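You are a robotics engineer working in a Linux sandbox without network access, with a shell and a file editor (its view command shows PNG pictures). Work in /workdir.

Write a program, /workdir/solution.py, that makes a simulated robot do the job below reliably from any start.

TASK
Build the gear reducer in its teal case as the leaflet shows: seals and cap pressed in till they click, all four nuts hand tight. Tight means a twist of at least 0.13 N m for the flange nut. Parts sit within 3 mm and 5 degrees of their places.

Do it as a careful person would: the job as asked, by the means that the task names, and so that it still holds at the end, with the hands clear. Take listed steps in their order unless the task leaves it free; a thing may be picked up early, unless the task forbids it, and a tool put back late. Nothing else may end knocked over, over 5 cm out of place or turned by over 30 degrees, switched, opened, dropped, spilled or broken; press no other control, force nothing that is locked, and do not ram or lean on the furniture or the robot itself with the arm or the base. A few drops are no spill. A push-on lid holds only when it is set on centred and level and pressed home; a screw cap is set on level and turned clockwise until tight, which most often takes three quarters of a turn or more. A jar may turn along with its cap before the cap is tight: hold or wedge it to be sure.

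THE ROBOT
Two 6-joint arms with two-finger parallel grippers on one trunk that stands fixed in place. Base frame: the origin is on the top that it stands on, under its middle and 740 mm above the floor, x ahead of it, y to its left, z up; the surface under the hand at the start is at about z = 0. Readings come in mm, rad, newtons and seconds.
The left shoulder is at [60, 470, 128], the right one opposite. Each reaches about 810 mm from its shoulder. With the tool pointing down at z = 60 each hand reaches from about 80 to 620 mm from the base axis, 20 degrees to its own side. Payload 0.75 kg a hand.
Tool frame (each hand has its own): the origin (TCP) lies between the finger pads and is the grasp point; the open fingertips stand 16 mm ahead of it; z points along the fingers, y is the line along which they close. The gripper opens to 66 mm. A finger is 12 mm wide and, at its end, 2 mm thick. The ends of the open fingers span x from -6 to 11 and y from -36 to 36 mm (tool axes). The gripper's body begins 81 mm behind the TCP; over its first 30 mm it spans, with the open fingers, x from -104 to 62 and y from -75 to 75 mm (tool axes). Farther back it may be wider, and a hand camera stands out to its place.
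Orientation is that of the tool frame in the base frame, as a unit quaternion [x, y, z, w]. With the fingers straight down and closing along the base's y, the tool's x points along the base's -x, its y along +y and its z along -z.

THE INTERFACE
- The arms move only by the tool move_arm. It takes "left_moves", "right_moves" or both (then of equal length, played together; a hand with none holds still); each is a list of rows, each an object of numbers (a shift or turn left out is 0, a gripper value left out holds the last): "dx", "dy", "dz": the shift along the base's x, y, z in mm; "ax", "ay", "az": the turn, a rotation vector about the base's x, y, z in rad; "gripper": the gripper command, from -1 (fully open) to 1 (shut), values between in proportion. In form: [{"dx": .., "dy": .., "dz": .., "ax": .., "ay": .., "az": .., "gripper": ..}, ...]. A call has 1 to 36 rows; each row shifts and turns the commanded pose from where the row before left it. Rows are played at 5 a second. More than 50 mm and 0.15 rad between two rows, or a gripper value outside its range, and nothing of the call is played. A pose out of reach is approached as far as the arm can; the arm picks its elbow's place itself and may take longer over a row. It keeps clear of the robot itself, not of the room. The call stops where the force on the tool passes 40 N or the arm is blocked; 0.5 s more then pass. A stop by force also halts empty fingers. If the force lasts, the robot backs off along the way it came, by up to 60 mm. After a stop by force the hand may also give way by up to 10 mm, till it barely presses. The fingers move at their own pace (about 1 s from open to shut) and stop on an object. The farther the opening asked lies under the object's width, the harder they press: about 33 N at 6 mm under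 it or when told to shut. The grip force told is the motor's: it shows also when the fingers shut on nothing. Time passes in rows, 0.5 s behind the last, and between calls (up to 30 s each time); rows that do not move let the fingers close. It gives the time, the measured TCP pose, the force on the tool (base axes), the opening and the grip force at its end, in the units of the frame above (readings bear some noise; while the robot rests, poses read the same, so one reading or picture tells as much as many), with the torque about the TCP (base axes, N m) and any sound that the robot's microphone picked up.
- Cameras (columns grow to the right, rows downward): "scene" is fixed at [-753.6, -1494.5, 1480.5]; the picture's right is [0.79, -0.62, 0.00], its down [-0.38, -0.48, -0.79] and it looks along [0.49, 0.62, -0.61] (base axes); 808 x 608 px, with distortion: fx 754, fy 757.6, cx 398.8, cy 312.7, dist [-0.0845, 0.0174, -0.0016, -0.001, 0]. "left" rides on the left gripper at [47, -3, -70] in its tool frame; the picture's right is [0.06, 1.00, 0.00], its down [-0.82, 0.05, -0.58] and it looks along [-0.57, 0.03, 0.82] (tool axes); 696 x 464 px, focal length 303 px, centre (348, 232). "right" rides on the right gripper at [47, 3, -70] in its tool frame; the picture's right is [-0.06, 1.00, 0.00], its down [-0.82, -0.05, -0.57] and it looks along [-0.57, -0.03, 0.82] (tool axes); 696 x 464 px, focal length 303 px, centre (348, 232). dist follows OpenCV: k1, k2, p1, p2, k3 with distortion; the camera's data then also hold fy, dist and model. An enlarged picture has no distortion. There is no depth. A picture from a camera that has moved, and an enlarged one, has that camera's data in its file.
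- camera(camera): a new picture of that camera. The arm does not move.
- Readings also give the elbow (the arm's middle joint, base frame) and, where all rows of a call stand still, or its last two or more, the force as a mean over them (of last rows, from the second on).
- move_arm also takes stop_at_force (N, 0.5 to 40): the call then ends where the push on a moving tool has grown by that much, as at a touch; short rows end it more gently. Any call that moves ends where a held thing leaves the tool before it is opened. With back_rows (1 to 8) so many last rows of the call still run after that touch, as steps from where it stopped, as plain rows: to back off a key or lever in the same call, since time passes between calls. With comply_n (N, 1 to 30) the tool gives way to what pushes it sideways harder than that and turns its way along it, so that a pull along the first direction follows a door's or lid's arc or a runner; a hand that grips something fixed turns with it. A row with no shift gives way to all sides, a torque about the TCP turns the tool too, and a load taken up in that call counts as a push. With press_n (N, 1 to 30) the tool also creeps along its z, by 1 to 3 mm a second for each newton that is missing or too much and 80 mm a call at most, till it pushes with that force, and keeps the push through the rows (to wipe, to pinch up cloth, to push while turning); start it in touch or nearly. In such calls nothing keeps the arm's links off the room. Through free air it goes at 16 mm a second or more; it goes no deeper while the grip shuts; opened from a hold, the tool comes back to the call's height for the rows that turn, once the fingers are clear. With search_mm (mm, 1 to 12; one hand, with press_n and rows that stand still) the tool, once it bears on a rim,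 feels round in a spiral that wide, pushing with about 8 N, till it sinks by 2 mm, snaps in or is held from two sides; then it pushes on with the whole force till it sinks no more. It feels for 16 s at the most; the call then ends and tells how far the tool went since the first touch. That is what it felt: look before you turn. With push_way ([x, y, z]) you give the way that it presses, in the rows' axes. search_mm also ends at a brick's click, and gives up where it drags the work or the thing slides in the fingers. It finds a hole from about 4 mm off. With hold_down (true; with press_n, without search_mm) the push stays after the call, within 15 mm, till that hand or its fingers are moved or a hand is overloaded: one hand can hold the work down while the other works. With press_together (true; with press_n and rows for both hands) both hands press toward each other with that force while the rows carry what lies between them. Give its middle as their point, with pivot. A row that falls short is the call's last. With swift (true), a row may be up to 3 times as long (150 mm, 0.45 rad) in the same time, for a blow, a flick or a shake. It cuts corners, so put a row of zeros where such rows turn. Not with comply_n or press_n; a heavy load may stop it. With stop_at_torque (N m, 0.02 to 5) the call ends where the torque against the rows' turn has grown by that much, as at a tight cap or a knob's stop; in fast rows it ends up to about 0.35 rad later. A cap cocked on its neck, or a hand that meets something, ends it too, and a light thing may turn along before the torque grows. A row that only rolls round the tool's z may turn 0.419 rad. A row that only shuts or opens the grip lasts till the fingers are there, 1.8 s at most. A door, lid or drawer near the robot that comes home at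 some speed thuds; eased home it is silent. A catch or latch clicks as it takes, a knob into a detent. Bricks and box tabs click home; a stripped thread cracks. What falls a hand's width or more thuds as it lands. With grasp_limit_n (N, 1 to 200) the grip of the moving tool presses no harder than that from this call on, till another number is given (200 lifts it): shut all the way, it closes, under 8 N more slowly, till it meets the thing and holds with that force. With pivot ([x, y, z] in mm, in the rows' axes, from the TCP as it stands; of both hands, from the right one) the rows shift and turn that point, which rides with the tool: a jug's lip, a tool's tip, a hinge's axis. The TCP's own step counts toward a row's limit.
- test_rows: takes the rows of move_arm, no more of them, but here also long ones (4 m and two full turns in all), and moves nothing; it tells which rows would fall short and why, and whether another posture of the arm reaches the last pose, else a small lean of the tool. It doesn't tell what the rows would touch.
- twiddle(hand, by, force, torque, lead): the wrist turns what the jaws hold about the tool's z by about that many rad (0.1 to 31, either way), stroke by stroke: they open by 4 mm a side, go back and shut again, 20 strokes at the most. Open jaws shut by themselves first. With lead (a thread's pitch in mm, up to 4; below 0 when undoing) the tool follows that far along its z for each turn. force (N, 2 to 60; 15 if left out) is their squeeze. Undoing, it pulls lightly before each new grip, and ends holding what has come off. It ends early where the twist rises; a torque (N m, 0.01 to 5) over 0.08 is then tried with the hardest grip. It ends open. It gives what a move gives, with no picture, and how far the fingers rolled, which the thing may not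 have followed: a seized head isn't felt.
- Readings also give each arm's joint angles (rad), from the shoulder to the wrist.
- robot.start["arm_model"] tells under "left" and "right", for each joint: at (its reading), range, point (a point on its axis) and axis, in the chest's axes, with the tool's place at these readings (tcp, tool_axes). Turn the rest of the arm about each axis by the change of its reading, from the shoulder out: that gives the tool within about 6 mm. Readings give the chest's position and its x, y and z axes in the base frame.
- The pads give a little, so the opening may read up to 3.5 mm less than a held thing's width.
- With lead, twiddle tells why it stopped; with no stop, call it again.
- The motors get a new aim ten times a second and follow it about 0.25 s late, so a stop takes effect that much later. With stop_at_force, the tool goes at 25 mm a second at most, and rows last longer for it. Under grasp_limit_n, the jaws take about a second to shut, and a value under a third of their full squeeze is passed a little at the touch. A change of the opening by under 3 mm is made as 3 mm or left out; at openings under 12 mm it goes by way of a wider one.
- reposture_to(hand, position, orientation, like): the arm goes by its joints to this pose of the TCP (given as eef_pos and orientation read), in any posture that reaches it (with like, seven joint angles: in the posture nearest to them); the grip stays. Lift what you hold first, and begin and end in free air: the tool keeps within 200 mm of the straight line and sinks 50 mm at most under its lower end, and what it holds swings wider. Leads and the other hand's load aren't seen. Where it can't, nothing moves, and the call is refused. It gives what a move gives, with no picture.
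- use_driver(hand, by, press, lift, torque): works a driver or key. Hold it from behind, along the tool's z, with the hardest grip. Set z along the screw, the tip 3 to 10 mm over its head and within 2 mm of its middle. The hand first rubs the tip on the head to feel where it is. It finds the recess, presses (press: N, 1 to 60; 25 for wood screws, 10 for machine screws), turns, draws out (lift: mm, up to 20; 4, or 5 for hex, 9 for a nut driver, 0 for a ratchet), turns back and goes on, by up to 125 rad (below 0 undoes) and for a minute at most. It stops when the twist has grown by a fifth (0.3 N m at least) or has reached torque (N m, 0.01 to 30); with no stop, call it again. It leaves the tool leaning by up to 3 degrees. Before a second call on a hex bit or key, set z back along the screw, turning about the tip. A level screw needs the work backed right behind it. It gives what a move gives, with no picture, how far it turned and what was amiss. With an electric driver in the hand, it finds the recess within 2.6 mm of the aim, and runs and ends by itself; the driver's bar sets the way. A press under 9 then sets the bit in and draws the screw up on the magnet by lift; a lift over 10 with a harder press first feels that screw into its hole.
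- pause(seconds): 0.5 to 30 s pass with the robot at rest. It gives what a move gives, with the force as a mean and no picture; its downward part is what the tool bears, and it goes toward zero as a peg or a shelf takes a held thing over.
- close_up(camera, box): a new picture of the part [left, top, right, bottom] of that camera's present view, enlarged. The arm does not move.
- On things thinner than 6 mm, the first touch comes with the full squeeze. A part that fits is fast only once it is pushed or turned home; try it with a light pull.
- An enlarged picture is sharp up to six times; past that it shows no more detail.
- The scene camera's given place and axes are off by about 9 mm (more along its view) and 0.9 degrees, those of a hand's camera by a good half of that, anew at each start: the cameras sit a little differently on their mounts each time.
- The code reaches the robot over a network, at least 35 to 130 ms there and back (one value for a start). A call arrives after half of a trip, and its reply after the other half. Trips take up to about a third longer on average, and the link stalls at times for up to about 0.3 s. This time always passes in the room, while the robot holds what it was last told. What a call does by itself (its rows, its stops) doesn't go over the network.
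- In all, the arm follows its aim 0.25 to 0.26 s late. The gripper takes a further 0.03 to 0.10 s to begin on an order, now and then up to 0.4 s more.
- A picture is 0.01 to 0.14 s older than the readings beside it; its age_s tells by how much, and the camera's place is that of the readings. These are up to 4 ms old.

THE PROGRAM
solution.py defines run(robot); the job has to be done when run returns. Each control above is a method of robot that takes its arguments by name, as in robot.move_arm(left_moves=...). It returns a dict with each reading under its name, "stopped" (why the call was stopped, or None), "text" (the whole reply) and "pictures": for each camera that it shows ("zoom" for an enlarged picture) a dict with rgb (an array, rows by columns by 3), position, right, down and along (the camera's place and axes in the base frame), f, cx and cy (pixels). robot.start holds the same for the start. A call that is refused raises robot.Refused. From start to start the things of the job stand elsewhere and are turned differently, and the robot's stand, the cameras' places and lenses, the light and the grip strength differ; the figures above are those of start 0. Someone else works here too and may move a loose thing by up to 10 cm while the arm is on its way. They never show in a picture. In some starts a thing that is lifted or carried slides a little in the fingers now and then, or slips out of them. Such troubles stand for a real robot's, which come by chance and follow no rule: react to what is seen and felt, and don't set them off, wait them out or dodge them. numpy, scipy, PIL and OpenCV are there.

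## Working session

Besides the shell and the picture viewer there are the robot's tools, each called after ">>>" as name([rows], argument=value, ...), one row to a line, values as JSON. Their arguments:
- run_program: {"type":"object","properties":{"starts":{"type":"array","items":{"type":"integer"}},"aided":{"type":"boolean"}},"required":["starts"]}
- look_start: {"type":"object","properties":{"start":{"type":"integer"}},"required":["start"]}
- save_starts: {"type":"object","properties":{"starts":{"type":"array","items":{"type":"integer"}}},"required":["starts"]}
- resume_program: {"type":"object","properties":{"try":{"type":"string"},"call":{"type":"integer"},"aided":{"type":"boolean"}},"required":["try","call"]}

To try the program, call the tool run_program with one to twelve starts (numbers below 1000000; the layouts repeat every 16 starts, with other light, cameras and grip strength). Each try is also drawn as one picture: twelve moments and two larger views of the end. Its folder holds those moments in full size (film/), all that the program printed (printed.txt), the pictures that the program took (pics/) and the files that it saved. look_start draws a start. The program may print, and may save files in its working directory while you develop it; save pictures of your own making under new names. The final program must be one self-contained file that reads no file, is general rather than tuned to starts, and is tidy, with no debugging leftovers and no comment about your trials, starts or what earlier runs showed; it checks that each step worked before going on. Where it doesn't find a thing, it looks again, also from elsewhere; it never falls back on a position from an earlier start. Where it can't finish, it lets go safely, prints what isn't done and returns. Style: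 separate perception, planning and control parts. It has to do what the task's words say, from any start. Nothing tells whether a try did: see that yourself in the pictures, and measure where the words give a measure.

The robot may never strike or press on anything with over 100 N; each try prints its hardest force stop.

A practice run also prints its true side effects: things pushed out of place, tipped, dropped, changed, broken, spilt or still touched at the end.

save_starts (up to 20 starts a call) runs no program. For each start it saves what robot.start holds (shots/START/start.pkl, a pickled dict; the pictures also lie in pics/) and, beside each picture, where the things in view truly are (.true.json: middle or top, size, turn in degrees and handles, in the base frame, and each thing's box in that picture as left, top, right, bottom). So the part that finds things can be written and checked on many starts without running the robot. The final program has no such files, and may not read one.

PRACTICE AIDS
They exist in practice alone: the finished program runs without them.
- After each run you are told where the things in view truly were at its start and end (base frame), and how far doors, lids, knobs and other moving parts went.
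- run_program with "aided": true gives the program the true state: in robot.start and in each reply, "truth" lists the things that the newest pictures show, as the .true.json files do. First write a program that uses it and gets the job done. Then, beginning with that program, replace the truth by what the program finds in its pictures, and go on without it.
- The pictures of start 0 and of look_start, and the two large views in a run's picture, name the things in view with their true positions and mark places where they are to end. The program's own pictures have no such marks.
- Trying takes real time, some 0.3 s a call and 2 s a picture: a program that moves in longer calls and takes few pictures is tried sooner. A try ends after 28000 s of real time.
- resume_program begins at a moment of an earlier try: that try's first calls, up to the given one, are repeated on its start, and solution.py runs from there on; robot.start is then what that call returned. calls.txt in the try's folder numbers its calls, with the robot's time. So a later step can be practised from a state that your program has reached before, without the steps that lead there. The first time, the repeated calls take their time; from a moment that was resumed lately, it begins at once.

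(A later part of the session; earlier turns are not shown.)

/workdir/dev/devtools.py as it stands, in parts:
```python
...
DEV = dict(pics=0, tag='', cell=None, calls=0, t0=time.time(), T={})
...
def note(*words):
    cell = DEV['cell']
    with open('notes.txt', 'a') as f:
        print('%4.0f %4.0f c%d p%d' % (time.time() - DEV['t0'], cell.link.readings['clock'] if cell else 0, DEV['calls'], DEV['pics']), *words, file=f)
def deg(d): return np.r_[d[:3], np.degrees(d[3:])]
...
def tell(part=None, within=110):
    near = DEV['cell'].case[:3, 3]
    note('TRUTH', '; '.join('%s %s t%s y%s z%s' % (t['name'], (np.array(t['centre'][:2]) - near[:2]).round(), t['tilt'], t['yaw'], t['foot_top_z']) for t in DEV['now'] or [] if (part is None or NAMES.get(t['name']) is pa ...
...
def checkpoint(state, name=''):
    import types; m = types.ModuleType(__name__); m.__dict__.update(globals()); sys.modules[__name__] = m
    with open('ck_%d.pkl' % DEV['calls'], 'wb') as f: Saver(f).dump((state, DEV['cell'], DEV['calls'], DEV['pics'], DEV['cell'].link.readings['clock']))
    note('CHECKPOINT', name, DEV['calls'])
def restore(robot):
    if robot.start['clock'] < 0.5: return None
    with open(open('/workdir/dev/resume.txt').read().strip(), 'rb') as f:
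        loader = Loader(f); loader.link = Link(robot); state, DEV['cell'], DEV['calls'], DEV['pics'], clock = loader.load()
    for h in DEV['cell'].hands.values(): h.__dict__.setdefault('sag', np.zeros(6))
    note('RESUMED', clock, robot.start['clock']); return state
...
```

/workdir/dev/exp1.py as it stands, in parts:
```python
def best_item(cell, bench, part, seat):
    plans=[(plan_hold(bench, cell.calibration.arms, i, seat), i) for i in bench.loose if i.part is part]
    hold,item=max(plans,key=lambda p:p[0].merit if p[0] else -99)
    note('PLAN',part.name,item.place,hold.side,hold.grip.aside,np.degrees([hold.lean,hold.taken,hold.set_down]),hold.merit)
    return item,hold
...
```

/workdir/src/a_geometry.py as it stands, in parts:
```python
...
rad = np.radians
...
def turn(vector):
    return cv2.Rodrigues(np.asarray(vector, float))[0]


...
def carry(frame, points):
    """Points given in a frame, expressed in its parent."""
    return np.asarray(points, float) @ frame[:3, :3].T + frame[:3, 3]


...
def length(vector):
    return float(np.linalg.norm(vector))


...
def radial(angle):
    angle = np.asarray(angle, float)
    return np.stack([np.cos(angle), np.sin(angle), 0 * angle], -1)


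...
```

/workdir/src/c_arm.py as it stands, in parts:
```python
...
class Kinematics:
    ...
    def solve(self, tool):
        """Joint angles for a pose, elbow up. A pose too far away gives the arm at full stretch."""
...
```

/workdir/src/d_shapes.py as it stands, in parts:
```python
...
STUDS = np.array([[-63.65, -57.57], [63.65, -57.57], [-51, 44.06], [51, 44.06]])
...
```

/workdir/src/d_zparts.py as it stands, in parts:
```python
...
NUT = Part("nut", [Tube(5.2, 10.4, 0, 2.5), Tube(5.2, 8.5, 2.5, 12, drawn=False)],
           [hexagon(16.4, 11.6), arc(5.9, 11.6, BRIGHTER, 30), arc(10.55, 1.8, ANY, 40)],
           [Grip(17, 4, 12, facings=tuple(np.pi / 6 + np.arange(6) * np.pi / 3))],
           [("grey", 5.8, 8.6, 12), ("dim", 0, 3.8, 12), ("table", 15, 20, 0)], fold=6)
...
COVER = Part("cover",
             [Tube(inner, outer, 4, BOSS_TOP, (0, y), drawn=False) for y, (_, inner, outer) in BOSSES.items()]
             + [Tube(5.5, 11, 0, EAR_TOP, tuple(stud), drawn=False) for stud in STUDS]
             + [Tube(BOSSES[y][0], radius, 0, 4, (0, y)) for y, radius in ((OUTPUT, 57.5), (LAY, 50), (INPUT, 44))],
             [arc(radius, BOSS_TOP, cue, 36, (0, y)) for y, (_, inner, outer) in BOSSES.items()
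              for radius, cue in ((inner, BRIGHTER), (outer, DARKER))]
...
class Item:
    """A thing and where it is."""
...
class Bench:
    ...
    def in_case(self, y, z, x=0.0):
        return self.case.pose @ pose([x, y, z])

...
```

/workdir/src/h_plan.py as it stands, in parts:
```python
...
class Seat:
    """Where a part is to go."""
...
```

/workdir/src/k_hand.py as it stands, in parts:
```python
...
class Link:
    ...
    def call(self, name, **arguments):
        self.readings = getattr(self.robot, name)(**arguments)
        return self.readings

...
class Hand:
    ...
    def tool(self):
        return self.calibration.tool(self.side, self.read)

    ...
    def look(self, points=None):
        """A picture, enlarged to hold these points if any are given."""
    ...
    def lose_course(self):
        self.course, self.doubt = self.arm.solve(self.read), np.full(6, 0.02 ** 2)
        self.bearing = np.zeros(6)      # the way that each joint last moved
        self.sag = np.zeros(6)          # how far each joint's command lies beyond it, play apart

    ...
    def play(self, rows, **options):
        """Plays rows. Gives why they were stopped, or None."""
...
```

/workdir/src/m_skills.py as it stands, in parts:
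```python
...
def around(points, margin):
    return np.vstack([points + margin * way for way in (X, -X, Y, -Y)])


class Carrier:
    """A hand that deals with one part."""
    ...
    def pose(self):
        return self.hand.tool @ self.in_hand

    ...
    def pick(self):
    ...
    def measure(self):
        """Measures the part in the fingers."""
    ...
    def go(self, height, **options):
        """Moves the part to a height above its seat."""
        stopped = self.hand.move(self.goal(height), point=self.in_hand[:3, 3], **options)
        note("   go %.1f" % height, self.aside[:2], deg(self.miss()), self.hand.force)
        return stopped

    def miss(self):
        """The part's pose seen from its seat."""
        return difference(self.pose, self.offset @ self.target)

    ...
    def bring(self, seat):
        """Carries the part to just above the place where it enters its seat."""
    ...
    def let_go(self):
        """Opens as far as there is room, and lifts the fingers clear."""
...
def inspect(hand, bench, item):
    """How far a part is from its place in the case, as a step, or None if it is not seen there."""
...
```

```bash
cd /workdir; cat src/l_cell.py src/m_skills.py dev/exp1.py dev/exp3.py dev/devtools.py
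```

```text
# ======================================================================================
# CONTROL: looking round and calibrating
# ======================================================================================

CLEAR_LEVEL = 165.0


class Cell:
    """The two hands and what is known of their surroundings."""

    def __init__(self, robot):
        self.link = Link(robot)
        chest = np.array(robot.start["chest position"])
        self.calibration = Calibration({side: Kinematics(robot.start["arm_model"][side], chest) for side in SIDES})
        self.hands = {side: Hand(self.link, side, self.calibration) for side in SIDES}

    @property
    def case(self):
        return self.calibration.case()

    def park(self, hand):
        """Takes a hand to its own side, out of the other one's way."""
        goal = pose([330, hand.arm.shoulder[1] * 0.88, 260], tool_axes(0))
        if length(difference(goal, hand.tool)[:3]) > 30:
            hand.travel(goal, CLEAR_LEVEL + 30)

    def take(self, side):
        """Gives one hand the bench."""
        self.park(self.hands["left" if side == "right" else "right"])
        return self.hands[side]

    def calibrate_fingers(self, hand):
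        for index, opening in enumerate((WIDEST, 48, 32)):
            hand.grip(opening)
            view = hand.look(carry(hand.tool, [[20, -48, TIP], [-30, 48, 0]]))
            fit = fit_fingers(view, 0 if index else 14)
            if fit.share < 0.5 or not self.calibration.learn_fingers(view, fit):
                raise Trouble(f"the {hand.side} camera does not show its fingers as expected")

    def sweep(self, hand):
        """Pictures of one half of the bench from high up."""
        views = []
        y = hand.arm.shoulder[1] * (0.4 if hand.side == "left" else 0.6)
        for x, lean in ((400, 0.3), (370, 0.0), (230, -0.05), (110, -0.1)):
            hand.travel(within_reach(hand.arm, pose([x, y, 300], tool_axes(0, lean))), CLEAR_LEVEL, opening=WIDEST)
            views.append(hand.look())
        return views

    def calibrate_arm(self, hand, spins):
        """Looks at the empty case in several postures and learns the arm's errors from it."""
        learned = 0
        postures = [(250, 0, 0), (235, -0.9, 0.1), (250, -0.4, 0.45), (235, 0.9, 0.1), (300, 0.4, -0.15), (225, 0, 0.2)]
        for distance, swing, lean in postures:
            hand.travel(viewpoint(hand, carry(self.case, [0, -12, 40]), distance, swing, lean), CLEAR_LEVEL - 25)
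            view = hand.look()
            if learned:
                start = best_shifts(view, empty_case, self.case, 8, 2)[0]
                fit = fit_shape(view, empty_case, start, spread(10, 3), [4, 3, 2, 1.5, 1, 1])
            else:
                fit = search_case(view, self.case, spins, 60 if len(spins) > 1 else 36)
                if len(spins) > 1 and fit.share > 0.42:
                    self.calibration.rough_case = pose(self.case[:3, 3], turn(heading(fit.pose[:3, 0]) * Z))
            learned += fit.share > 0.42 and self.calibration.learn_case(view, fit)
            note("case", hand.side, round(fit.share, 2), learned)
        if learned < 3:
            raise Trouble(f"the {hand.side} camera does not find the case")

    def look_round(self):
        """Calibrates both arms and gives pictures of the whole bench."""
        views = []
        for side in SIDES:
            hand = self.take(side)
            views += self.sweep(hand)
            self.calibrate_fingers(hand)
        rough = spot_case([self.calibration.place(view) for view in views])
        if rough is None:
            raise Trouble("the case is not in sight")
        self.calibration.rough_case = pose(rough)
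        for side, spins in (("right", np.arange(0, 2 * np.pi, rad(15))), ("left", [0.0])):
            hand = self.take(side)
            hand.grip(WIDEST)
            self.calibrate_arm(hand, spins)
        return [self.calibration.place(view) for view in views]

# ======================================================================================
# CONTROL: handling parts
# ======================================================================================

# Where a part is tried, one after the other, when it does not enter its seat.
PECKS = np.vstack([np.zeros((3, 3)), (0.5 + 0.1 * np.arange(15))[:, None] * radial(2.4 * np.arange(15))])


class Slipped(Trouble):
    """A part is no longer between the fingers."""


def around(points, margin):
    return np.vstack([points + margin * way for way in (X, -X, Y, -Y)])


class Carrier:
    """A hand that deals with one part."""

    def __init__(self, cell, bench, item, hold):
        self.bench, self.item, self.hold, self.grip = bench, item, hold, hold.grip
        self.hand = cell.take(hold.side)
        self.in_hand = inverse(hold.grasp)
        self.target, self.offset, self.aside = None, np.eye(4), np.zeros(3)

    @property
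    def pose(self):
        return self.hand.tool @ self.in_hand

    @property
    def level(self):
        """The height at which the tool carries the part over everything."""
        return CLEAR_LEVEL - TIP + self.in_hand[2, 3]

    def sight(self, reach):
        """Measures the part where it stands."""
        view = self.hand.look(around(self.item.hull, reach + 4))
        fit = measure_on_table(view, self.item, reach)
        note("sight", self.item.part.name, round(fit.share, 2), deg(difference(fit.pose, self.item.pose)))
        if fit.share < 0.35:
            raise Trouble(f"the {self.item.part.name} is not where it was")
        self.item.pose = fit.pose

    def pick(self):
        hand, item, grip = self.hand, self.item, self.grip
        over = item.part.height - grip.low
        hand.travel(within_reach(hand.arm, raised(item.pose @ self.hold.grasp, over + 35)), CLEAR_LEVEL, opening=WIDEST)
        self.sight(9)
        for _ in range(4):
            hand.move(raised(item.pose @ self.hold.grasp, over + 14), pace=20)
            hand.grip(WIDEST)
            self.sight(3)
            goal = item.pose @ self.hold.grasp
            hand.move(raised(goal, over + 5), pace=10, opening=grip.width + 2 * grip.room)
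            hand.settle(raised(goal, over + 5), sideways=1.5, upward=2.5)
            if hand.descend(goal):
                break
            note("STALLED", deg(difference(hand.tool, goal)))
        else:
            raise Trouble(f"the fingers do not get round the {item.part.name}")
        note("at grasp", deg(difference(hand.tool, goal)))
        hand.grip(0, grasp_limit_n=grip.force)
        note("gripped", hand.opening, grip.width, deg(difference(hand.tool, goal)))
        self.in_hand = inverse(hand.tool) @ item.pose
        self.in_hand[1, 3] = inverse(self.hold.grasp)[1, 3]
        self.check_grip()
        hand.move(raised(hand.aim, 30), pace=12)

    def check_grip(self):
        if not -5 < self.hand.opening - self.grip.width < 3:
            raise Slipped(f"the {self.item.part.name} is not between the fingers")

    def measure(self):
        """Measures the part in the fingers."""
        self.check_grip()
        view = self.hand.look(around(carry(self.pose, self.item.part.hull), 7))
        fit = measure_in_hand(view, self.item.part, self.pose)
        before = self.in_hand
        if fit.share > 0.3:
            self.in_hand = inverse(view.tool) @ fit.pose
        note("in hand", round(fit.share, 2), fit.matched, deg(difference(self.in_hand, before)), "from plan", deg(difference(self.in_hand, inverse(self.hold.grasp))))

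    def measure_case(self):
        fit = measure_assembly(self.hand.look(), self.bench, [Item(self.item.part, self.pose)])
        self.offset = fit.pose @ inverse(self.bench.case.pose)
        note("case seen", round(fit.share, 2), fit.matched, deg(difference(self.offset @ self.target, self.target)))

    def goal(self, height):
        return shifted(self.offset @ self.target, height * Z + self.aside) @ inverse(self.in_hand)

    def go(self, height, **options):
        """Moves the part to a height above its seat."""
        stopped = self.hand.move(self.goal(height), point=self.in_hand[:3, 3], **options)
        note("   go %.1f" % height, self.aside[:2], deg(self.miss()), self.hand.force)
        return stopped

    def miss(self):
        """The part's pose seen from its seat."""
        return difference(self.pose, self.offset @ self.target)

    @property
    def height(self):
        return self.miss()[2]

    def bring(self, seat):
        """Carries the part to just above the place where it enters its seat."""
        hand = self.hand
        self.target = spun(seat.pose, self.hold.set_down - self.hold.taken)
        self.measure()
        hand.travel(within_reach(hand.arm, self.goal(seat.entry + 60)), self.level, pace=40)
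        self.measure()
        self.measure_case()
        self.go(seat.entry + 16, pace=12)
        self.measure()
        self.measure_case()
        self.go(seat.entry + 9, pace=8)

    def pass_rim(self, rim, twists, free):
        """Lowers the part lightly, at one place after the other, until it sinks past a rim."""
        target, aside = self.target, self.aside
        for attempt, peck in enumerate(PECKS):
            self.target, self.aside = spun(target, twists[attempt % len(twists)]), aside + peck
            if attempt or self.height > rim + 6:
                self.go(rim + 4, pace=5, touch=not free)
            if attempt % 2:
                self.measure()
            self.go(rim - 3.5, pace=2.5, touch=True)
            if self.height < rim - 1.6:
                note("ENTERED", rim, attempt)
                return
        raise Trouble(f"the {self.item.part.name} does not enter its place")

    def insert(self, seat):
        for index, rim in enumerate(seat.rims):
            self.pass_rim(rim, seat.twists, index == 0)
        if self.height > seat.release + 1:
            self.go(seat.release, pace=4, touch=True)

    def let_go(self):
        """Opens as far as there is room, and lifts the fingers clear."""
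        hand, grip = self.hand, self.grip
        clearance = self.bench.clearance([self.item])
        fitting = (room for room in np.arange(grip.room, 2.5, -1) if
                   clearance(carry(hand.tool, hand_points(grip.width + 2 * room))) > 1)
        hand.grip(grip.width + 2 * next(fitting, 2.5))
        hand.move(raised(hand.aim, 12), raised(hand.aim, max(40, STUD_TOP + 25 - hand.aim[2, 3])), pace=12)


def inspect(hand, bench, item):
    """How far a part is from its place in the case, as a step, or None if it is not seen there."""
    hand.grip(WIDEST)
    offset = measure_assembly(hand.look(), bench).pose @ inverse(bench.case.pose)
    view = hand.look(around(item.hull, 12))
    fit = measure_in_seat(view, item.part, bench.uncovered(item), offset @ item.pose)
    miss = difference(fit.pose, offset @ item.pose)
    note("INSPECT", item.part.name, round(fit.share, 2), fit.matched, deg(miss))
    return miss if fit.share > 0.3 else None


def press(cell, bench, item, spans, force):
    """Presses on a part with both fingertips."""
    side, goal, span = plan_press(bench, cell.calibration.arms, item, spans)
    hand = cell.take(side)
    hand.travel(within_reach(hand.arm, raised(goal, 60)), CLEAR_LEVEL, opening=WIDEST)
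    goal = measure_assembly(hand.look(), bench).pose @ inverse(bench.case.pose) @ goal
    hand.move(raised(goal, 22), pace=15, opening=span)
    hand.move(raised(goal, 14), pace=8)
    hand.move(raised(goal, -2), pace=4, touch=True)
    note("touched", side, span, deg(difference(hand.tool, goal)), hand.force)
    note("CLICK", hand.bear_down(force))
    hand.move(raised(goal, 25), raised(goal, 60), pace=12)
    return hand


def find_key(cell, shaft):
    """Looks round the hollow shaft for its key, and turns the shaft's frame to it."""
    hand = cell.take("right")

    def look_from(direction):
        hand.travel(within_reach(hand.arm, pose(shaft.place + (shaft.part.height + 35) * Z, tool_axes(direction + np.pi))), 0, opening=WIDEST)
        return measure_key(hand.look(around(carry(shaft.pose, [10 * Z, 75 * Z]), 22)), shaft.pose)

    inward = heading(hand.arm.shoulder - shaft.place)
    sightings = [look_from(inward + swing) for swing in (-2.1, 0, 2.1)]
    note("key", [(round(s, 3), round(np.degrees(heading(f[:3, 0])))) for s, f in sightings])
    _, frame = max(sightings, key=lambda sighting: sighting[0])
    score, shaft.pose = look_from(inward + np.clip(wrap(heading(frame[:3, 0]) - inward), -2.7, 2.7))
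    note("KEY", score, np.degrees(heading(shaft.pose[:3, 0])) + 90)

def best_item(cell, bench, part, seat):
    plans=[(plan_hold(bench, cell.calibration.arms, i, seat), i) for i in bench.loose if i.part is part]
    hold,item=max(plans,key=lambda p:p[0].merit if p[0] else -99)
    note('PLAN',part.name,item.place,hold.side,hold.grip.aside,np.degrees([hold.lean,hold.taken,hold.set_down]),hold.merit)
    return item,hold
def simple(cell,bench,part,seat,spans=(),force=0):
    DEV['tag']=part.name
    item,hold=best_item(cell,bench,part,seat)
    c=Carrier(cell,bench,item,hold); c.pick(); c.bring(seat); h=c.hand
    c.insert(seat); c.measure(); note('miss',deg(c.miss()))
    c.let_go()
    bench.loose.remove(item); item.pose=c.target; bench.fitted.append(item)
    h.travel(within_reach(h.arm,raised(h.aim,25)),0)
    miss=inspect(h,bench,item); tell(part)
    for k in range(2):
        if spans and (force and not k or miss is None or miss[2]>2 or length(miss[3:5])>rad(4.5)):
            h=press(cell,bench,item,spans,force); miss=inspect(h,bench,item); tell(part)
    return c
def steps(cell,bench):
    B=bench; one=B.fitted_one; gear=tuple(np.array([0,.5,.25,-.25])*2*np.pi/14)
    yield lambda: simple(cell,B,LARGE_BEARING,Seat(B.in_case(OUTPUT,17),(6.9,),3),(36,))
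    yield lambda: simple(cell,B,SMALL_BEARING,Seat(B.in_case(LAY,17),(6.9,),3),(24,16))
    yield lambda: simple(cell,B,SMALL_BEARING,Seat(B.in_case(INPUT,17),(6.9,),3),(24,16))
    yield lambda: simple(cell,B,HOLLOW_SHAFT,Seat(B.in_case(OUTPUT,18),(11,),0))
    yield lambda: find_key(cell,one(HOLLOW_SHAFT))
    yield lambda: simple(cell,B,WHEEL,Seat(raised(one(HOLLOW_SHAFT).pose,14),(74,19),0,True,(one(HOLLOW_SHAFT),),tuple(rad([0,0,3,-3,6,-6]))))
    yield lambda: simple(cell,B,SLEEVE,Seat(B.in_case(OUTPUT,58),(48,),2,False,(one(HOLLOW_SHAFT),)))
    yield lambda: simple(cell,B,LAYSHAFT,Seat(B.in_case(LAY,17.5),(15.5,10.5),0,twists=gear))
    yield lambda: simple(cell,B,PINION,Seat(B.in_case(INPUT,17.5),(16,10.5),0,twists=gear))
    yield lambda: simple(cell,B,GASKET,Seat(B.in_case(0,RIM),(35.8,),4,True))
    yield lambda: simple(cell,B,COVER,Seat(B.in_case(0,RIM+2),(52.3,33.8),0,True,tuple(B.fitted[-3:])))
    yield lambda: simple(cell,B,LARGE_BEARING,Seat(B.in_case(OUTPUT,74.5),(31.5,),13,False,(one(COVER),)),(36,))
    yield lambda: simple(cell,B,SMALL_BEARING,Seat(B.in_case(LAY,75),(17.2,),13,False,(one(COVER),)),(22,))
    yield lambda: simple(cell,B,SMALL_BEARING,Seat(B.in_case(INPUT,75),(46.5,),13,False,(one(COVER),)),(22,))
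    yield lambda: simple(cell,B,SMALL_SEAL,Seat(B.in_case(INPUT,86),(35.5,),4,False,(one(COVER),)),(24,),28)
    yield lambda: simple(cell,B,CAP,Seat(B.in_case(LAY,86),(6.2,),4,False,(one(COVER),)),(16,),28)
    yield lambda: simple(cell,B,LARGE_SEAL,Seat(B.in_case(OUTPUT,86),(20,),4,False,(one(COVER),)),(35,),28)
def run(robot):
    state=restore(robot)
    if state is None:
        cell=Cell(robot); DEV['tag']='round'; cell.look_round(); bench=true_bench(cell.case); done=0
        pickle.dump((cell.calibration.state,cell.calibration.covariance,cell.calibration.rough_case),open('cal.pkl','wb'))
        checkpoint((cell,bench,0),0)
    else: cell,bench,done=state
    for k,step in enumerate(steps(cell,bench)):
        if done<=k<STOP:
            try: step()
            except Exception:
                note('FAILED',traceback.format_exc()); cell.hands['right'].look(); tell(); print('failed at',k); return
            checkpoint((cell,bench,k+1),k+1)
STOP=99

def run(robot):
    cell,B,done=restore(robot); one=B.fitted_one
    for part,y,rims,spans in ((CAP,LAY,(),(16,)),(LARGE_SEAL,OUTPUT,(19,),(35,))):
        seat=Seat(B.in_case(y,87),rims+(6,),3,False,(one(COVER),)); DEV['tag']=part.name
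        item,hold=best_item(cell,B,part,seat)
        c=Carrier(cell,B,item,hold); c.pick(); c.bring(seat); h=c.hand
        for r in rims: c.pass_rim(r,(0,),True)
        for k in range(6):
            c.go(9,pace=5); c.go(3,pace=3,touch=True)
            if length(c.miss()[:2])<0.9: break
        note('CLICK',h.bear_down(24)); c.measure(); note('miss',deg(c.miss())); tell(part)
        c.let_go(); B.loose.remove(item); item.pose=c.target; B.fitted.append(item)
        inspect(h,B,item); tell(part)
        h=press(cell,B,item,spans,34); inspect(h,B,item); tell(part)
    for (n,c),t in DEV['T'].items():
        if n=='flange nut': print(t)
    checkpoint((cell,B,17),17)

# ---- development only
import pickle, time, sys, traceback, os
np.set_printoptions(precision=2, suppress=True, linewidth=200)
DEV = dict(pics=0, tag='', cell=None, calls=0, t0=time.time(), T={})
PARTS = {v.name: v for v in list(globals().values()) if isinstance(v, Part)}
NAMES={'small ball bearing':SMALL_BEARING,'large ball bearing':LARGE_BEARING,'small oil seal':SMALL_SEAL,'large oil seal':LARGE_SEAL,'blind cap':CAP,'spacer sleeve':SLEEVE,'hollow output shaft':HOLLOW_SHAFT,'input pinion shaft':PINION,'layshaft gear':LAYSHAFT,'bronze output wheel':WHEEL,'green gasket':GASKET,'gear case cover':COVER,'flange nut':NUT}
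def note(*words):
    cell = DEV['cell']
    with open('notes.txt', 'a') as f:
        print('%4.0f %4.0f c%d p%d' % (time.time() - DEV['t0'], cell.link.readings['clock'] if cell else 0, DEV['calls'], DEV['pics']), *words, file=f)
def deg(d): return np.r_[d[:3], np.degrees(d[3:])]
def thin(view):
    return dict(jpg=cv2.imencode('.jpg', view.rgb, [1, 97, cv2.IMWRITE_JPEG_SAMPLING_FACTOR, cv2.IMWRITE_JPEG_SAMPLING_FACTOR_444])[1], f=view.f, centre=view.centre, read=view.read, pose=view.pose, side=view.side, tool_read=view.tool_read, tool=view.tool, opening=view.opening)
_look, _init, _fit_shape = Hand.look, Cell.__init__, fit_shape
def look(self, *a, **k):
    view = _look(self, *a, **k); view.number = DEV['pics']
    with open('views.pkl', 'ab') as f:
        pickle.dump(dict(thin(view), n=DEV['pics'], tag=DEV['tag'], case=self.calibration.case(), state=self.calibration.state, truth=DEV.get('truth')), f)
    return view
def fit_shape(views, shape, *a, **k):
    fit = _fit_shape(views, shape, *a, **k)
    for view in views if isinstance(views, list) else [views]:
        if hasattr(view, 'number'):
            with open('fits.pkl', 'ab') as f:
                pickle.dump((view.number, getattr(shape, 'name', 'case'), fit.matched, fit.share, fit.pose, view.project(seen_outline(view, shape, fit.pose).points).astype(np.float32)), f)
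    return fit
def call(self, name, **k):
    r = self.readings = getattr(self.robot, name)(**k); DEV['calls'] += 1
    with open('replies.txt', 'a') as f:
        print('#%d' % DEV['calls'], name, {a: (len(b) if 'moves' in a else b) for a, b in k.items()}, '\n', r['text'], file=f)
    extra = [l for l in r['text'].split('\n') if l.strip() and not l.startswith(('clock', 'left_', 'right_', 'chest', 'left joints', 'right joints', 'truth', 'stops so far'))]
    if extra or r.get('stopped'): note('  >>', name, r.get('stopped'), ' | '.join(extra)[:400])
    DEV['now'] = r.get('truth')
    return r
def picture(self, camera, box=None):
    reply = self.robot.camera(camera=camera) if box is None else self.robot.close_up(camera=camera, box=box)
    DEV['calls'] += 1; DEV['pics'] += 1; DEV['now'] = DEV['truth'] = reply.get('truth')
    for t in DEV['truth'] or []: DEV['T'][(t['name'], tuple(t['centre']))] = t
    return reply["pictures"][camera if box is None else "zoom"]
def init(self, robot):
    _init(self, robot); DEV['cell'] = self
Hand.look, Link.call, Link.picture, Cell.__init__ = look, call, picture, init
def tell(part=None, within=110):
    near = DEV['cell'].case[:3, 3]
    note('TRUTH', '; '.join('%s %s t%s y%s z%s' % (t['name'], (np.array(t['centre'][:2]) - near[:2]).round(), t['tilt'], t['yaw'], t['foot_top_z']) for t in DEV['now'] or [] if (part is None or NAMES.get(t['name']) is part) and length(np.array(t['centre'][:2]) - near[:2]) < within))
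class Saver(pickle.Pickler):
    def persistent_id(self, o):
        if isinstance(o, Part): return ('part', o.name)
        if isinstance(o, Link): return ('link',)
        if isinstance(o, Grip): return next(('grip', p.name, i) for p in PARTS.values() for i, g in enumerate(p.grips) if g is o)
class Loader(pickle.Unpickler):
    def persistent_load(self, k): return self.link if k[0] == 'link' else PARTS[k[1]] if k[0] == 'part' else PARTS[k[1]].grips[k[2]]
    def find_class(self, m, n): return globals()[n] if n in globals() and not m.startswith('numpy') else super().find_class(m, n)
def checkpoint(state, name=''):
    import types; m = types.ModuleType(__name__); m.__dict__.update(globals()); sys.modules[__name__] = m
    with open('ck_%d.pkl' % DEV['calls'], 'wb') as f: Saver(f).dump((state, DEV['cell'], DEV['calls'], DEV['pics'], DEV['cell'].link.readings['clock']))
    note('CHECKPOINT', name, DEV['calls'])
def restore(robot):
    if robot.start['clock'] < 0.5: return None
    with open(open('/workdir/dev/resume.txt').read().strip(), 'rb') as f:
        loader = Loader(f); loader.link = Link(robot); state, DEV['cell'], DEV['calls'], DEV['pics'], clock = loader.load()
    for h in DEV['cell'].hands.values(): h.__dict__.setdefault('sag', np.zeros(6))
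    note('RESUMED', clock, robot.start['clock']); return state
def true_bench(case):
    L = []
    for (n, c), t in DEV['T'].items():
        p = NAMES.get(n)
        if p is None or any(i.part is p and length(i.place[:2] - c[:2]) < 20 for i in L): continue
        F = pose([c[0], c[1], t['foot_top_z'][0]], turn(Z * rad(t['yaw'] + (90 if p in (GASKET, COVER) else -90))))
        L.append(Item(p, F @ pose([0, 12 * (p in (GASKET, COVER)), 0])))
    g = [i for i in L if i.part is GASKET][0]
    return Bench(case, L, [Item(MAST, pose([-10, 0, 0])), Item(PEDESTAL, pose([60, 470, 0])), Item(PEDESTAL, pose([60, -470, 0])), Item(RACK, case @ pose([92, -268, 0])), Item(TRAY, raised(g.pose, -10)), Item(LEAFLET, case @ pose([148, -10, 0], turn(LEAFLET_LEAN * Y)))])
```

```bash
cd /workdir; cat dev/show.py dev/lib.py dev/n.sh dev/b.sh dev/build.sh; cat runs/021_start9/printed.txt | head -20; rm -f pics/a.png; python dev/show.py 021_start9 214,215 2 1.0 raw
```

```text
# usage: show.py run regex(n or tag) cols scale [raw]
exec(open('/workdir/dev/lib.py').read())
import re,os
d,pat,cols=sys.argv[1],sys.argv[2],int(sys.argv[3])
if '-' in pat and pat.replace('-','').replace(',','').isdigit():
    pat='|'.join(str(n) for r in pat.split(',') for n in range(int(r.split('-')[0]),int(r.split('-')[-1])+1))
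pat=pat.replace(',','|')
fits={}
if os.path.exists(f'/workdir/runs/{d}/fits.pkl') and len(sys.argv)<6:
    with open(f'/workdir/runs/{d}/fits.pkl','rb') as f:
        while True:
            try: e=pickle.load(f)
            except EOFError: break
            o=fits.setdefault(e[0],{})
            if e[1] not in o or e[2]>o[e[1]][2]: o[e[1]]=e
ims=[]
for v in load_views(d,lambda e:re.fullmatch(pat,str(e['n'])) or re.fullmatch(pat,e['tag'])):
    im=np.ascontiguousarray(v.rgb[...,::-1]); t=''
    for k,e in enumerate(fits.get(v.e['n'],{}).values()):
        t+=' %.2f'%e[3]
        for u in e[5]: cv2.circle(im,tuple((u*16).astype(int)),18,[(255,0,255),(0,255,255),(0,255,0),(255,255,0)][k%4],-1,cv2.LINE_AA,4)
    ims.append(label(im,f"{v.e['n']} {v.e['tag']}{t}"))
mont(ims,cols,'/workdir/pics/a.png',float(sys.argv[4]) if len(sys.argv)>4 else 1); print(len(ims))
import sys,pickle,time,glob,json; sys.path.insert(0,'/workdir/dev')
for f in sorted(glob.glob('/workdir/src/*.py')): exec(compile(open(f).read(),f,'exec'))
from mont import mont
np.set_printoptions(precision=2,suppress=True,linewidth=200)
def draw(v,shape,F,col=(0,255,255),im=None,k=1):
    if im is None: im=cv2.resize(v.rgb[...,::-1],None,fx=k,fy=k,interpolation=cv2.INTER_CUBIC)
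    for u in v.project(seen_outline(v,shape,F).points): cv2.circle(im,tuple((((u+.5)*k-.5)*16).astype(int)),14,col,-1,cv2.LINE_AA,4)
    return im
def oldview(e):
    h=e['hand']; r=e['r']
    return View(e['pic'],h,pose(r[h+'_eef_pos'],Rotation.from_quat(r[h+'_orientation']).as_matrix()),r[h+'_gripper_width'])
def deg(d): return np.r_[d[:3],np.degrees(d[3:])]
def note(*a): print(*a)
def load_views(d,sel=None):
    out=[]
    with open(f'/workdir/runs/{d}/views.pkl','rb') as f:
        while True:
            try: e=pickle.load(f)
            except EOFError: break
            if sel and not sel(e): continue
            R=e['read']; v=View(dict(rgb=cv2.imdecode(e['jpg'],1),f=e['f'],cx=e['centre'][0],cy=e['centre'][1],position=R[:3,3],right=R[:3,0],down=R[:3,1],along=R[:3,2]),e['side'],e['tool_read'],e['opening'])
            v.pose,v.tool,v.e=e['pose'],e['tool'],e
            for c in finger_hulls(v.opening): v.hide(carry(v.tool,c),int(v.f/60))
            out.append(v)
    return out
def load_cal(d):
    s=pickle.load(open('/workdir/shots/0/start.pkl','rb'))
    C=Calibration({h:Kinematics(s['arm_model'][h],np.array([0,0,128.])) for h in SIDES}); C.state,C.covariance,C.rough_case=pickle.load(open(f'/workdir/runs/{d}/cal.pkl','rb')); return C
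def label(im,t):
    im=np.ascontiguousarray(im); cv2.putText(im,str(t),(5,20),0,.7,(255,0,255),2); return im
#!/bin/bash
# n.sh run from_regex [lines] : notes from first match
awk -v p="$2" '$0~p{f=1} f' /workdir/runs/$1/notes.txt | head -${3:-60} | sed 's/  */ /g; s/ from plan.*//; s/^ [0-9]* [0-9]* //' | cut -c1-${4:-170}
#!/bin/bash
# dev build: src + devtools + experiment
cd /workdir; dev/build.sh dev/devtools.py "$@" && python3 -m pyflakes solution.py 2>/dev/null | grep -v 'redefinition\|imported but' | head
#!/bin/bash
# usage: build.sh [extra files appended]
cd /workdir
cat src/*.py "$@" > solution.py
python3 -m py_compile solution.py && wc -l solution.py
2
```

View /workdir/pics/a.png

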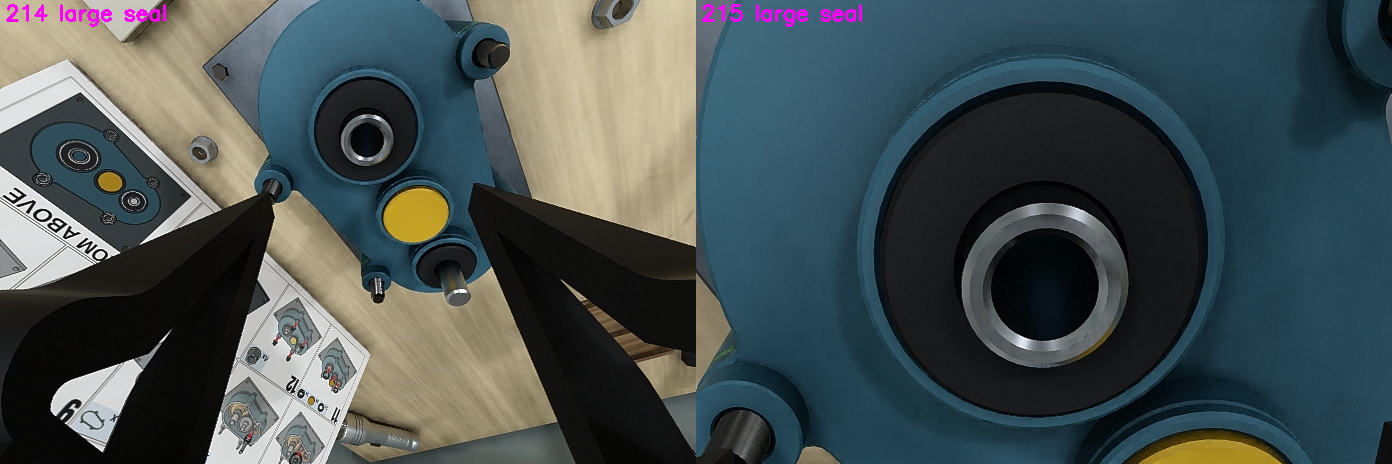

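```bash
cd /workdir; cat > dev/exp4.py <<'EOF'

def run(robot):
    cell,B,done=restore(robot); one=B.fitted_one
    for k in (0,3):
        seat=Seat(B.in_case(STUDS[k][1],86.2,STUDS[k][0]),(16.8,),10,False,(one(COVER),)); DEV['tag']='nut%d'%k
        item,hold=best_item(cell,B,NUT,seat)
        c=Carrier(cell,B,item,hold); c.pick(); c.bring(seat); h=c.hand
        h.look(around(carry(c.target,[0*Z,40*Z]),14))
        for a in range(6):
            c.go(21,pace=5,touch=a>0); c.go(10,pace=2.5,touch=True)
            if c.height<15.3: break
        h.look(around(carry(c.target,[0*Z,40*Z]),14)); c.measure(); tell(NUT)
        checkpoint((cell,B,c),'nut')
        for a in range(4):
            r=cell.link.call('twiddle',hand=h.side,by=25,force=15,torque=0.2,lead=1.5)
            note('TW',deg(c.miss()),h.opening,h.force,r[h.side+'_torque'])
            h.look(around(carry(c.target,[0*Z,40*Z]),14)); tell(NUT)
            if 'no stop' not in r['text'] and r['stopped']: break
        h.lose_course(); c.let_go(); B.loose.remove(item); item.pose=c.target; B.fitted.append(item)
        inspect(h,B,item); tell(NUT)
EOF
dev/b.sh dev/exp1.py dev/exp4.py; echo /workdir/runs/021_start9/ck_635.pkl > dev/resume.txt; sed -n 1,5p runs/021_start9/calls.txt; tail -2 runs/021_start9/calls.txt
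```

```text
1866 solution.py
1 2.3 s move_arm
2 4.1 s move_arm
3 4.2 s camera
4 5.8 s move_arm
5 5.9 s camera
634 827.1 s camera
635 827.3 s close_up
```

>>> resume_program(try="021_start9", call=635, aided=true)

```text
start 9: the program crashed; ended at 893 s after 39 calls; force stops 0; side effects: red gasket broken; picture: runs/022_start9/film.png
truly, at the start (base frame, mm): small ball bearing middle [261.0, -149.0, 6.0], turned -80.0 degrees; small ball bearing middle [242.0, -261.0, 6.0], turned -97.0 degrees; large ball bearing middle [368.0, -389.0, 6.0], turned -123.0 degrees; small ball bearing middle [232.0, -29.0, 6.0], turned -4.0 degrees; small ball bearing middle [586.0, -246.0, 6.0], turned 68.0 degrees; large ball bearing middle [149.0, -312.0, 6.0], turned -144.0 degrees; hollow output shaft middle [188.0, -171.0, 44.0], turned 94.0 degrees; input pinion shaft middle [83.0, -139.0, 52.0], turned 153.0 degrees; layshaft gear middle [574.0, -376.0, 34.0], turned 11.0 degrees; bronze output wheel middle [221.0, 192.0, 13.0], turned -102.0 degrees; spacer sleeve middle [228.0, 101.0, 8.0], turned -2.0 degrees; green gasket middle [255.0, 394.0, 11.0], turned -90.0 degrees; gear case cover middle [425.0, 301.0, 12.0], turned -90.0 degrees; small oil seal middle [100.0, -57.0, 4.0], turned 158.0 degrees; blind cap middle [334.0, -174.0, 4.0], turned -160.0 degrees; large oil seal middle [214.0, -407.0, 4.0], turned 90.0 degrees
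truly, at the end (base frame, mm): small ball bearing middle [360.0, 38.0, 81.0], turned -83.0 degrees; large ball bearing middle [360.0, -20.0, 82.0], turned -82.0 degrees; hollow output shaft middle [360.0, -20.0, 62.0], turned 92.0 degrees; input pinion shaft middle [360.0, 86.0, 70.0], turned -172.0 degrees; layshaft gear middle [360.0, 38.0, 52.0], turned 50.0 degrees; green gasket middle [360.0, 26.0, 69.0], turned -90.0 degrees; gear case cover middle [360.0, 26.0, 81.0], turned -90.0 degrees; small oil seal middle [360.0, 86.0, 91.0], turned -171.0 degrees; blind cap middle [360.0, 38.0, 91.0], turned -155.0 degrees; large oil seal middle [360.0, -20.0, 92.0], turned 130.0 degrees; flange nut middle [225.0, 62.0, 6.0], turned -148.0 degrees; flange nut middle [118.0, -219.0, 6.0], turned -50.0 degrees; flange nut middle [492.0, -54.0, 6.0], turned -176.0 degrees; flange nut middle [118.0, 96.0, 6.0], turned -163.0 degrees; reducer leaflet middle [617.0, 59.0, 133.0], turned -90.0 degrees; torch middle [620.0, 470.0, 22.0], turned -65.0 degrees
Traceback (most recent call last):
  File "solution.py", line 1852, in run
    item,hold=best_item(cell,B,NUT,seat)
              ~~~~~~~~~^^^^^^^^^^^^^^^^^
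  File "solution.py", line 1798, in best_item
    hold,item=max(plans,key=lambda p:p[0].merit if p[0] else -99)
              ~~~^^^^^^^^^^^^^^^^^^^^^^^^^^^^^^^^^^^^^^^^^^^^^^^^
ValueError: max() iterable argument is empty
```

```bash
cd /workdir; dev/n.sh 022_start9 RESUMED 70 400; rm -f pics/a.png; python dev/show.py 022_start9 nut0 3 0.66 raw
```

```text
c635 p215 RESUMED 827.0 827.3
c635 p215 PLAN nut [198. 22. 0.] right 0.0 [ 0. 90. 60.] 32.78437410746886
c637 p216 sight nut 0.62 [-0.94 1.1 0.8 0.03 -0.01 -0.98]
c640 p217 sight nut 0.67 [ 0.16 -0.08 0.05 0.04 -0.02 0.48]
c642 p217 at grasp [0.83 0.84 0.43 0.11 0.03 0.11]
c643 p217 gripped 16.1 17 [ 0.96 2.02 0.11 0.16 -0.08 0.11]
c645 p218 in hand 0.59 36 [-0.26 -0.08 0.23 -0.05 -0.99 0.04]
c647 p219 in hand 0.66 38 [ 0.59 -0.27 -0.92 0.01 2.61 -0.01]
c648 p220 case seen 0.71 472 [-0.27 -0.13 -0.74 0.03 -0.07 0.11]
c649 p220 go 32.8 [0. 0.] [ 1.53 0.66 27.53 -0.88 -0.03 -0.01] [2.6 6.5 0.3]
c650 p221 in hand 0.64 37 [0.19 0.03 0.15 0.06 0.28 0.08]
c651 p222 case seen 0.61 298 [-0.46 -0.14 -0.73 -0.04 -0.05 0.05]
c652 p222 go 25.8 [0. 0.] [ 0.12 0.81 27.41 0.21 0.11 0.17] [2.7 5.3 1.1]
c654 p223 go 21.0 [0. 0.] [-0.37 -0.18 21.34 0.11 -0.21 -0. ] [4. 6.2 0.8]
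c655 p223 go 10.0 [0. 0.] [-0.42 0.2 16.23 0.79 -0.48 -0.08] [0.8 1.7 4.9]
c656 p223 go 21.0 [0. 0.] [ 1.41 0.63 26.94 0.91 -0.42 -0.08] [-1.8 -1.1 -1.9]
c657 p223 go 10.0 [0. 0.] [ 2.39 1.72 18.99 1.58 -0.44 -0.16] [1.6 2.1 0.7]
c658 p223 go 21.0 [0. 0.] [ 1.97 0.82 26.66 1.11 -0.3 -0.14] [-0.7 -1.2 -1.5]
c659 p223 go 10.0 [0. 0.] [ 1.35 -0.55 17.38 1.05 -0.21 -0.23] [1.9 4.4 2.2]
c660 p223 go 21.0 [0. 0.] [ 2.01 0.4 28.02 1.06 -0.46 -0.23] [ 0. -1.7 -0.8]
c661 p223 go 10.0 [0. 0.] [ 1.48 0.35 19.49 1.11 -0.56 -0.32] [ 0.9 3.5 -0.4]
c662 p223 go 21.0 [0. 0.] [ 0.4 0.42 27.88 1.04 -0.2 -0.38] [-0.2 -1.5 -2. ]
c663 p223 go 10.0 [0. 0.] [ 0.61 0.12 18.43 1.25 -0.35 -0.33] [2.6 3.1 1.2]
c664 p223 go 21.0 [0. 0.] [ 0.86 -0.42 26.25 1. -0.36 -0.25] [ 0. -0.7 -1.5]
c665 p223 go 10.0 [0. 0.] [ 1.62 1.58 21.1 1.53 -0.85 -0.32] [2.2 3.3 1.2]
c667 p225 in hand 0.61 36 [ 0.08 0.03 -0.08 -0.04 0.17 0.09]
c667 p225 TRUTH flange nut [-62. -56.] t3 y60.0 z[105.0, 118.0]
c667 p225 CHECKPOINT nut 667
c668 p225 >> twiddle the grip shut on nothing fingers rolled: 2.618 | strokes: 2 | stopped: the grip shut on nothing
c668 p225 TW [ 3.36 1.46 13.54 0.91 -2.01 30.09] 0.0 [0.7 0.2 0.3] [0.02, -0.06, -0.01]
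c669 p226 TRUTH 
c674 p228 INSPECT nut 0.4 36 [-0.05 -0.34 -2.08 0. 1.82 44.89]
c674 p228 TRUTH 
13
```

View /workdir/pics/a.png

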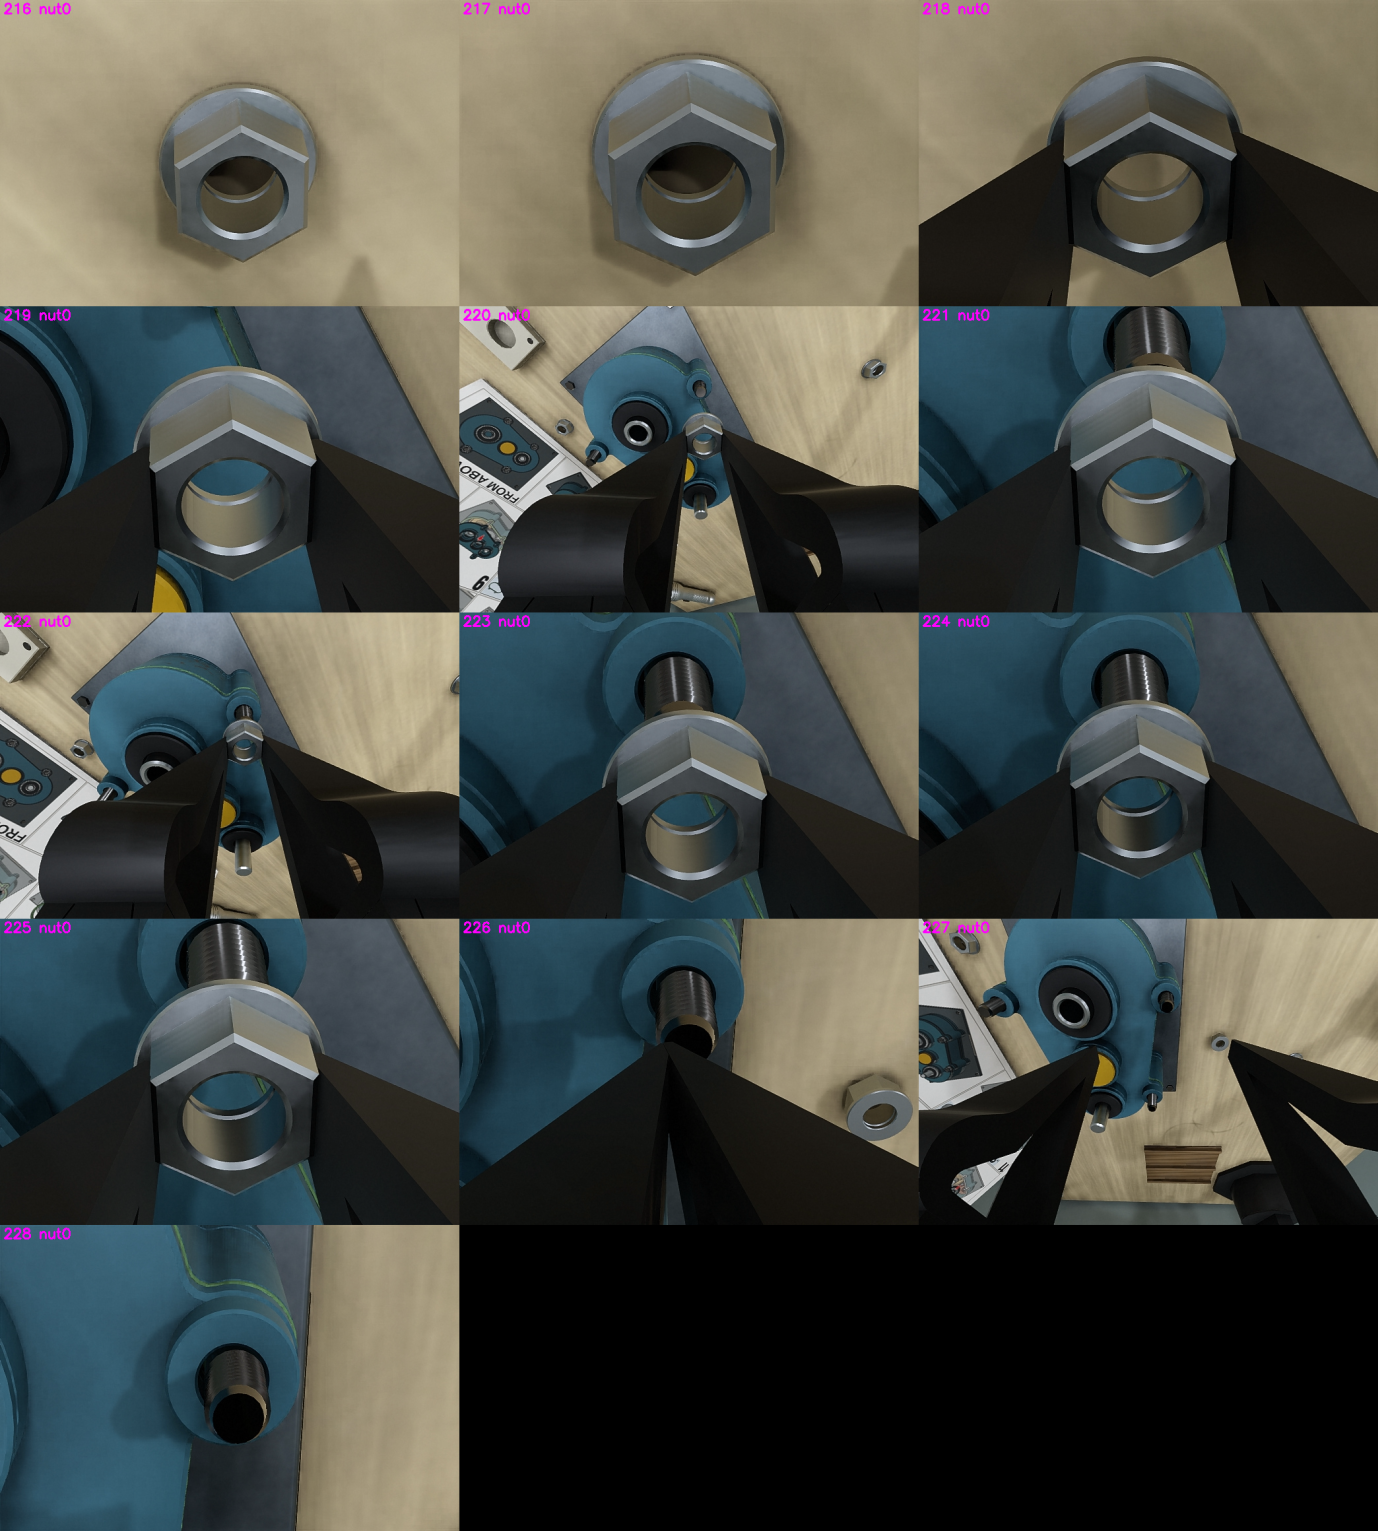

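```bash
cd /workdir; cat > dev/exp4.py <<'EOF'

def run(robot):
    cell,B,done=restore(robot); one=B.fitted_one
    for x,y,a in ((118,-219,-50),(492,-54,-176),(118,96,-163)): B.loose.append(Item(NUT,pose([x,y,0],turn(rad(a-90)*Z))))
    k=0
    seat=Seat(B.in_case(STUDS[k][1],86.2,STUDS[k][0]),(16.8,),10,False,(one(COVER),)); DEV['tag']='nut%d'%k
    item,hold=best_item(cell,B,NUT,seat)
    hold.set_down+=2.2
    NUT.grips[0].centre=tuple(2*radial(hold.taken)[:2]*-1)
    c=Carrier(cell,B,item,hold); c.pick(); c.bring(seat); h=c.hand
    note('in hand',c.in_hand[:3,3],h.arm.solve(h.read))
    for a in range(6):
        c.go(20,pace=5)
        if length(c.miss()[:2])<0.6 and abs(c.height-20)<2: break
    c.go(11,pace=2.5,touch=True)
    def see():
        h.look(around(carry(c.target,[0*Z,40*Z]),14)); tell(NUT); note('   now',deg(c.miss()),h.opening,h.force,cell.link.readings[h.side+'_torque'],h.arm.solve(h.read)[5])
    see()
    h.play([{'dz':-1.5}]*3+[{'dz':0}]*2); see()
    checkpoint((cell,B,c),'nut')
    for a in range(4):
        piv=list(map(float,c.pose[:3,3]-h.tool[:3,3]))
        h.play([{'az':-0.14}]*8+[{'dz':0}]*2,pivot=piv); see()
    h.play([{'dz':3}]*6+[{'dz':0}]*2); see()
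    h.play([{'dz':-3}]*4+[{'dz':0}]*2); see()
    checkpoint((cell,B,c),'nut')
    for a in range(4):
        r=cell.link.call('twiddle',hand=h.side,by=25,force=15,torque=0.2,lead=1.5)
        see()
        if 'nothing' in r['text']: break
EOF
dev/b.sh dev/exp1.py dev/exp4.py
```

```text
1876 solution.py
```

>>> resume_program(try="021_start9", call=635, aided=true)

```text
start 9: the program ran to its end; ended at 907 s after 38 calls; force stops 0; side effects: red gasket broken; picture: runs/023_start9/film.png
truly, at the start (base frame, mm): small ball bearing middle [261.0, -149.0, 6.0], turned -80.0 degrees; small ball bearing middle [242.0, -261.0, 6.0], turned -97.0 degrees; large ball bearing middle [368.0, -389.0, 6.0], turned -123.0 degrees; small ball bearing middle [232.0, -29.0, 6.0], turned -4.0 degrees; small ball bearing middle [586.0, -246.0, 6.0], turned 68.0 degrees; large ball bearing middle [149.0, -312.0, 6.0], turned -144.0 degrees; hollow output shaft middle [188.0, -171.0, 44.0], turned 94.0 degrees; input pinion shaft middle [83.0, -139.0, 52.0], turned 153.0 degrees; layshaft gear middle [574.0, -376.0, 34.0], turned 11.0 degrees; bronze output wheel middle [221.0, 192.0, 13.0], turned -102.0 degrees; spacer sleeve middle [228.0, 101.0, 8.0], turned -2.0 degrees; green gasket middle [255.0, 394.0, 11.0], turned -90.0 degrees; gear case cover middle [425.0, 301.0, 12.0], turned -90.0 degrees; small oil seal middle [100.0, -57.0, 4.0], turned 158.0 degrees; blind cap middle [334.0, -174.0, 4.0], turned -160.0 degrees; large oil seal middle [214.0, -407.0, 4.0], turned 90.0 degrees
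truly, at the end (base frame, mm): hollow output shaft middle [360.0, -20.0, 62.0], turned 92.0 degrees; green gasket middle [360.0, 26.0, 69.0], turned -90.0 degrees; gear case cover middle [360.0, 26.0, 81.0], turned -90.0 degrees; small oil seal middle [360.0, 86.0, 91.0], turned -171.0 degrees; large oil seal middle [360.0, -20.0, 92.0], turned 130.0 degrees; flange nut middle [198.0, 22.0, 6.0], turned 51.0 degrees; flange nut middle [296.0, -20.0, 98.0], turned 102.0 degrees; flange nut middle [492.0, -54.0, 6.0], turned -176.0 degrees; flange nut middle [118.0, 96.0, 6.0], turned -163.0 degrees; reducer leaflet middle [617.0, 59.0, 133.0], turned -90.0 degrees; torch middle [620.0, 470.0, 22.0], turned -65.0 degrees
```

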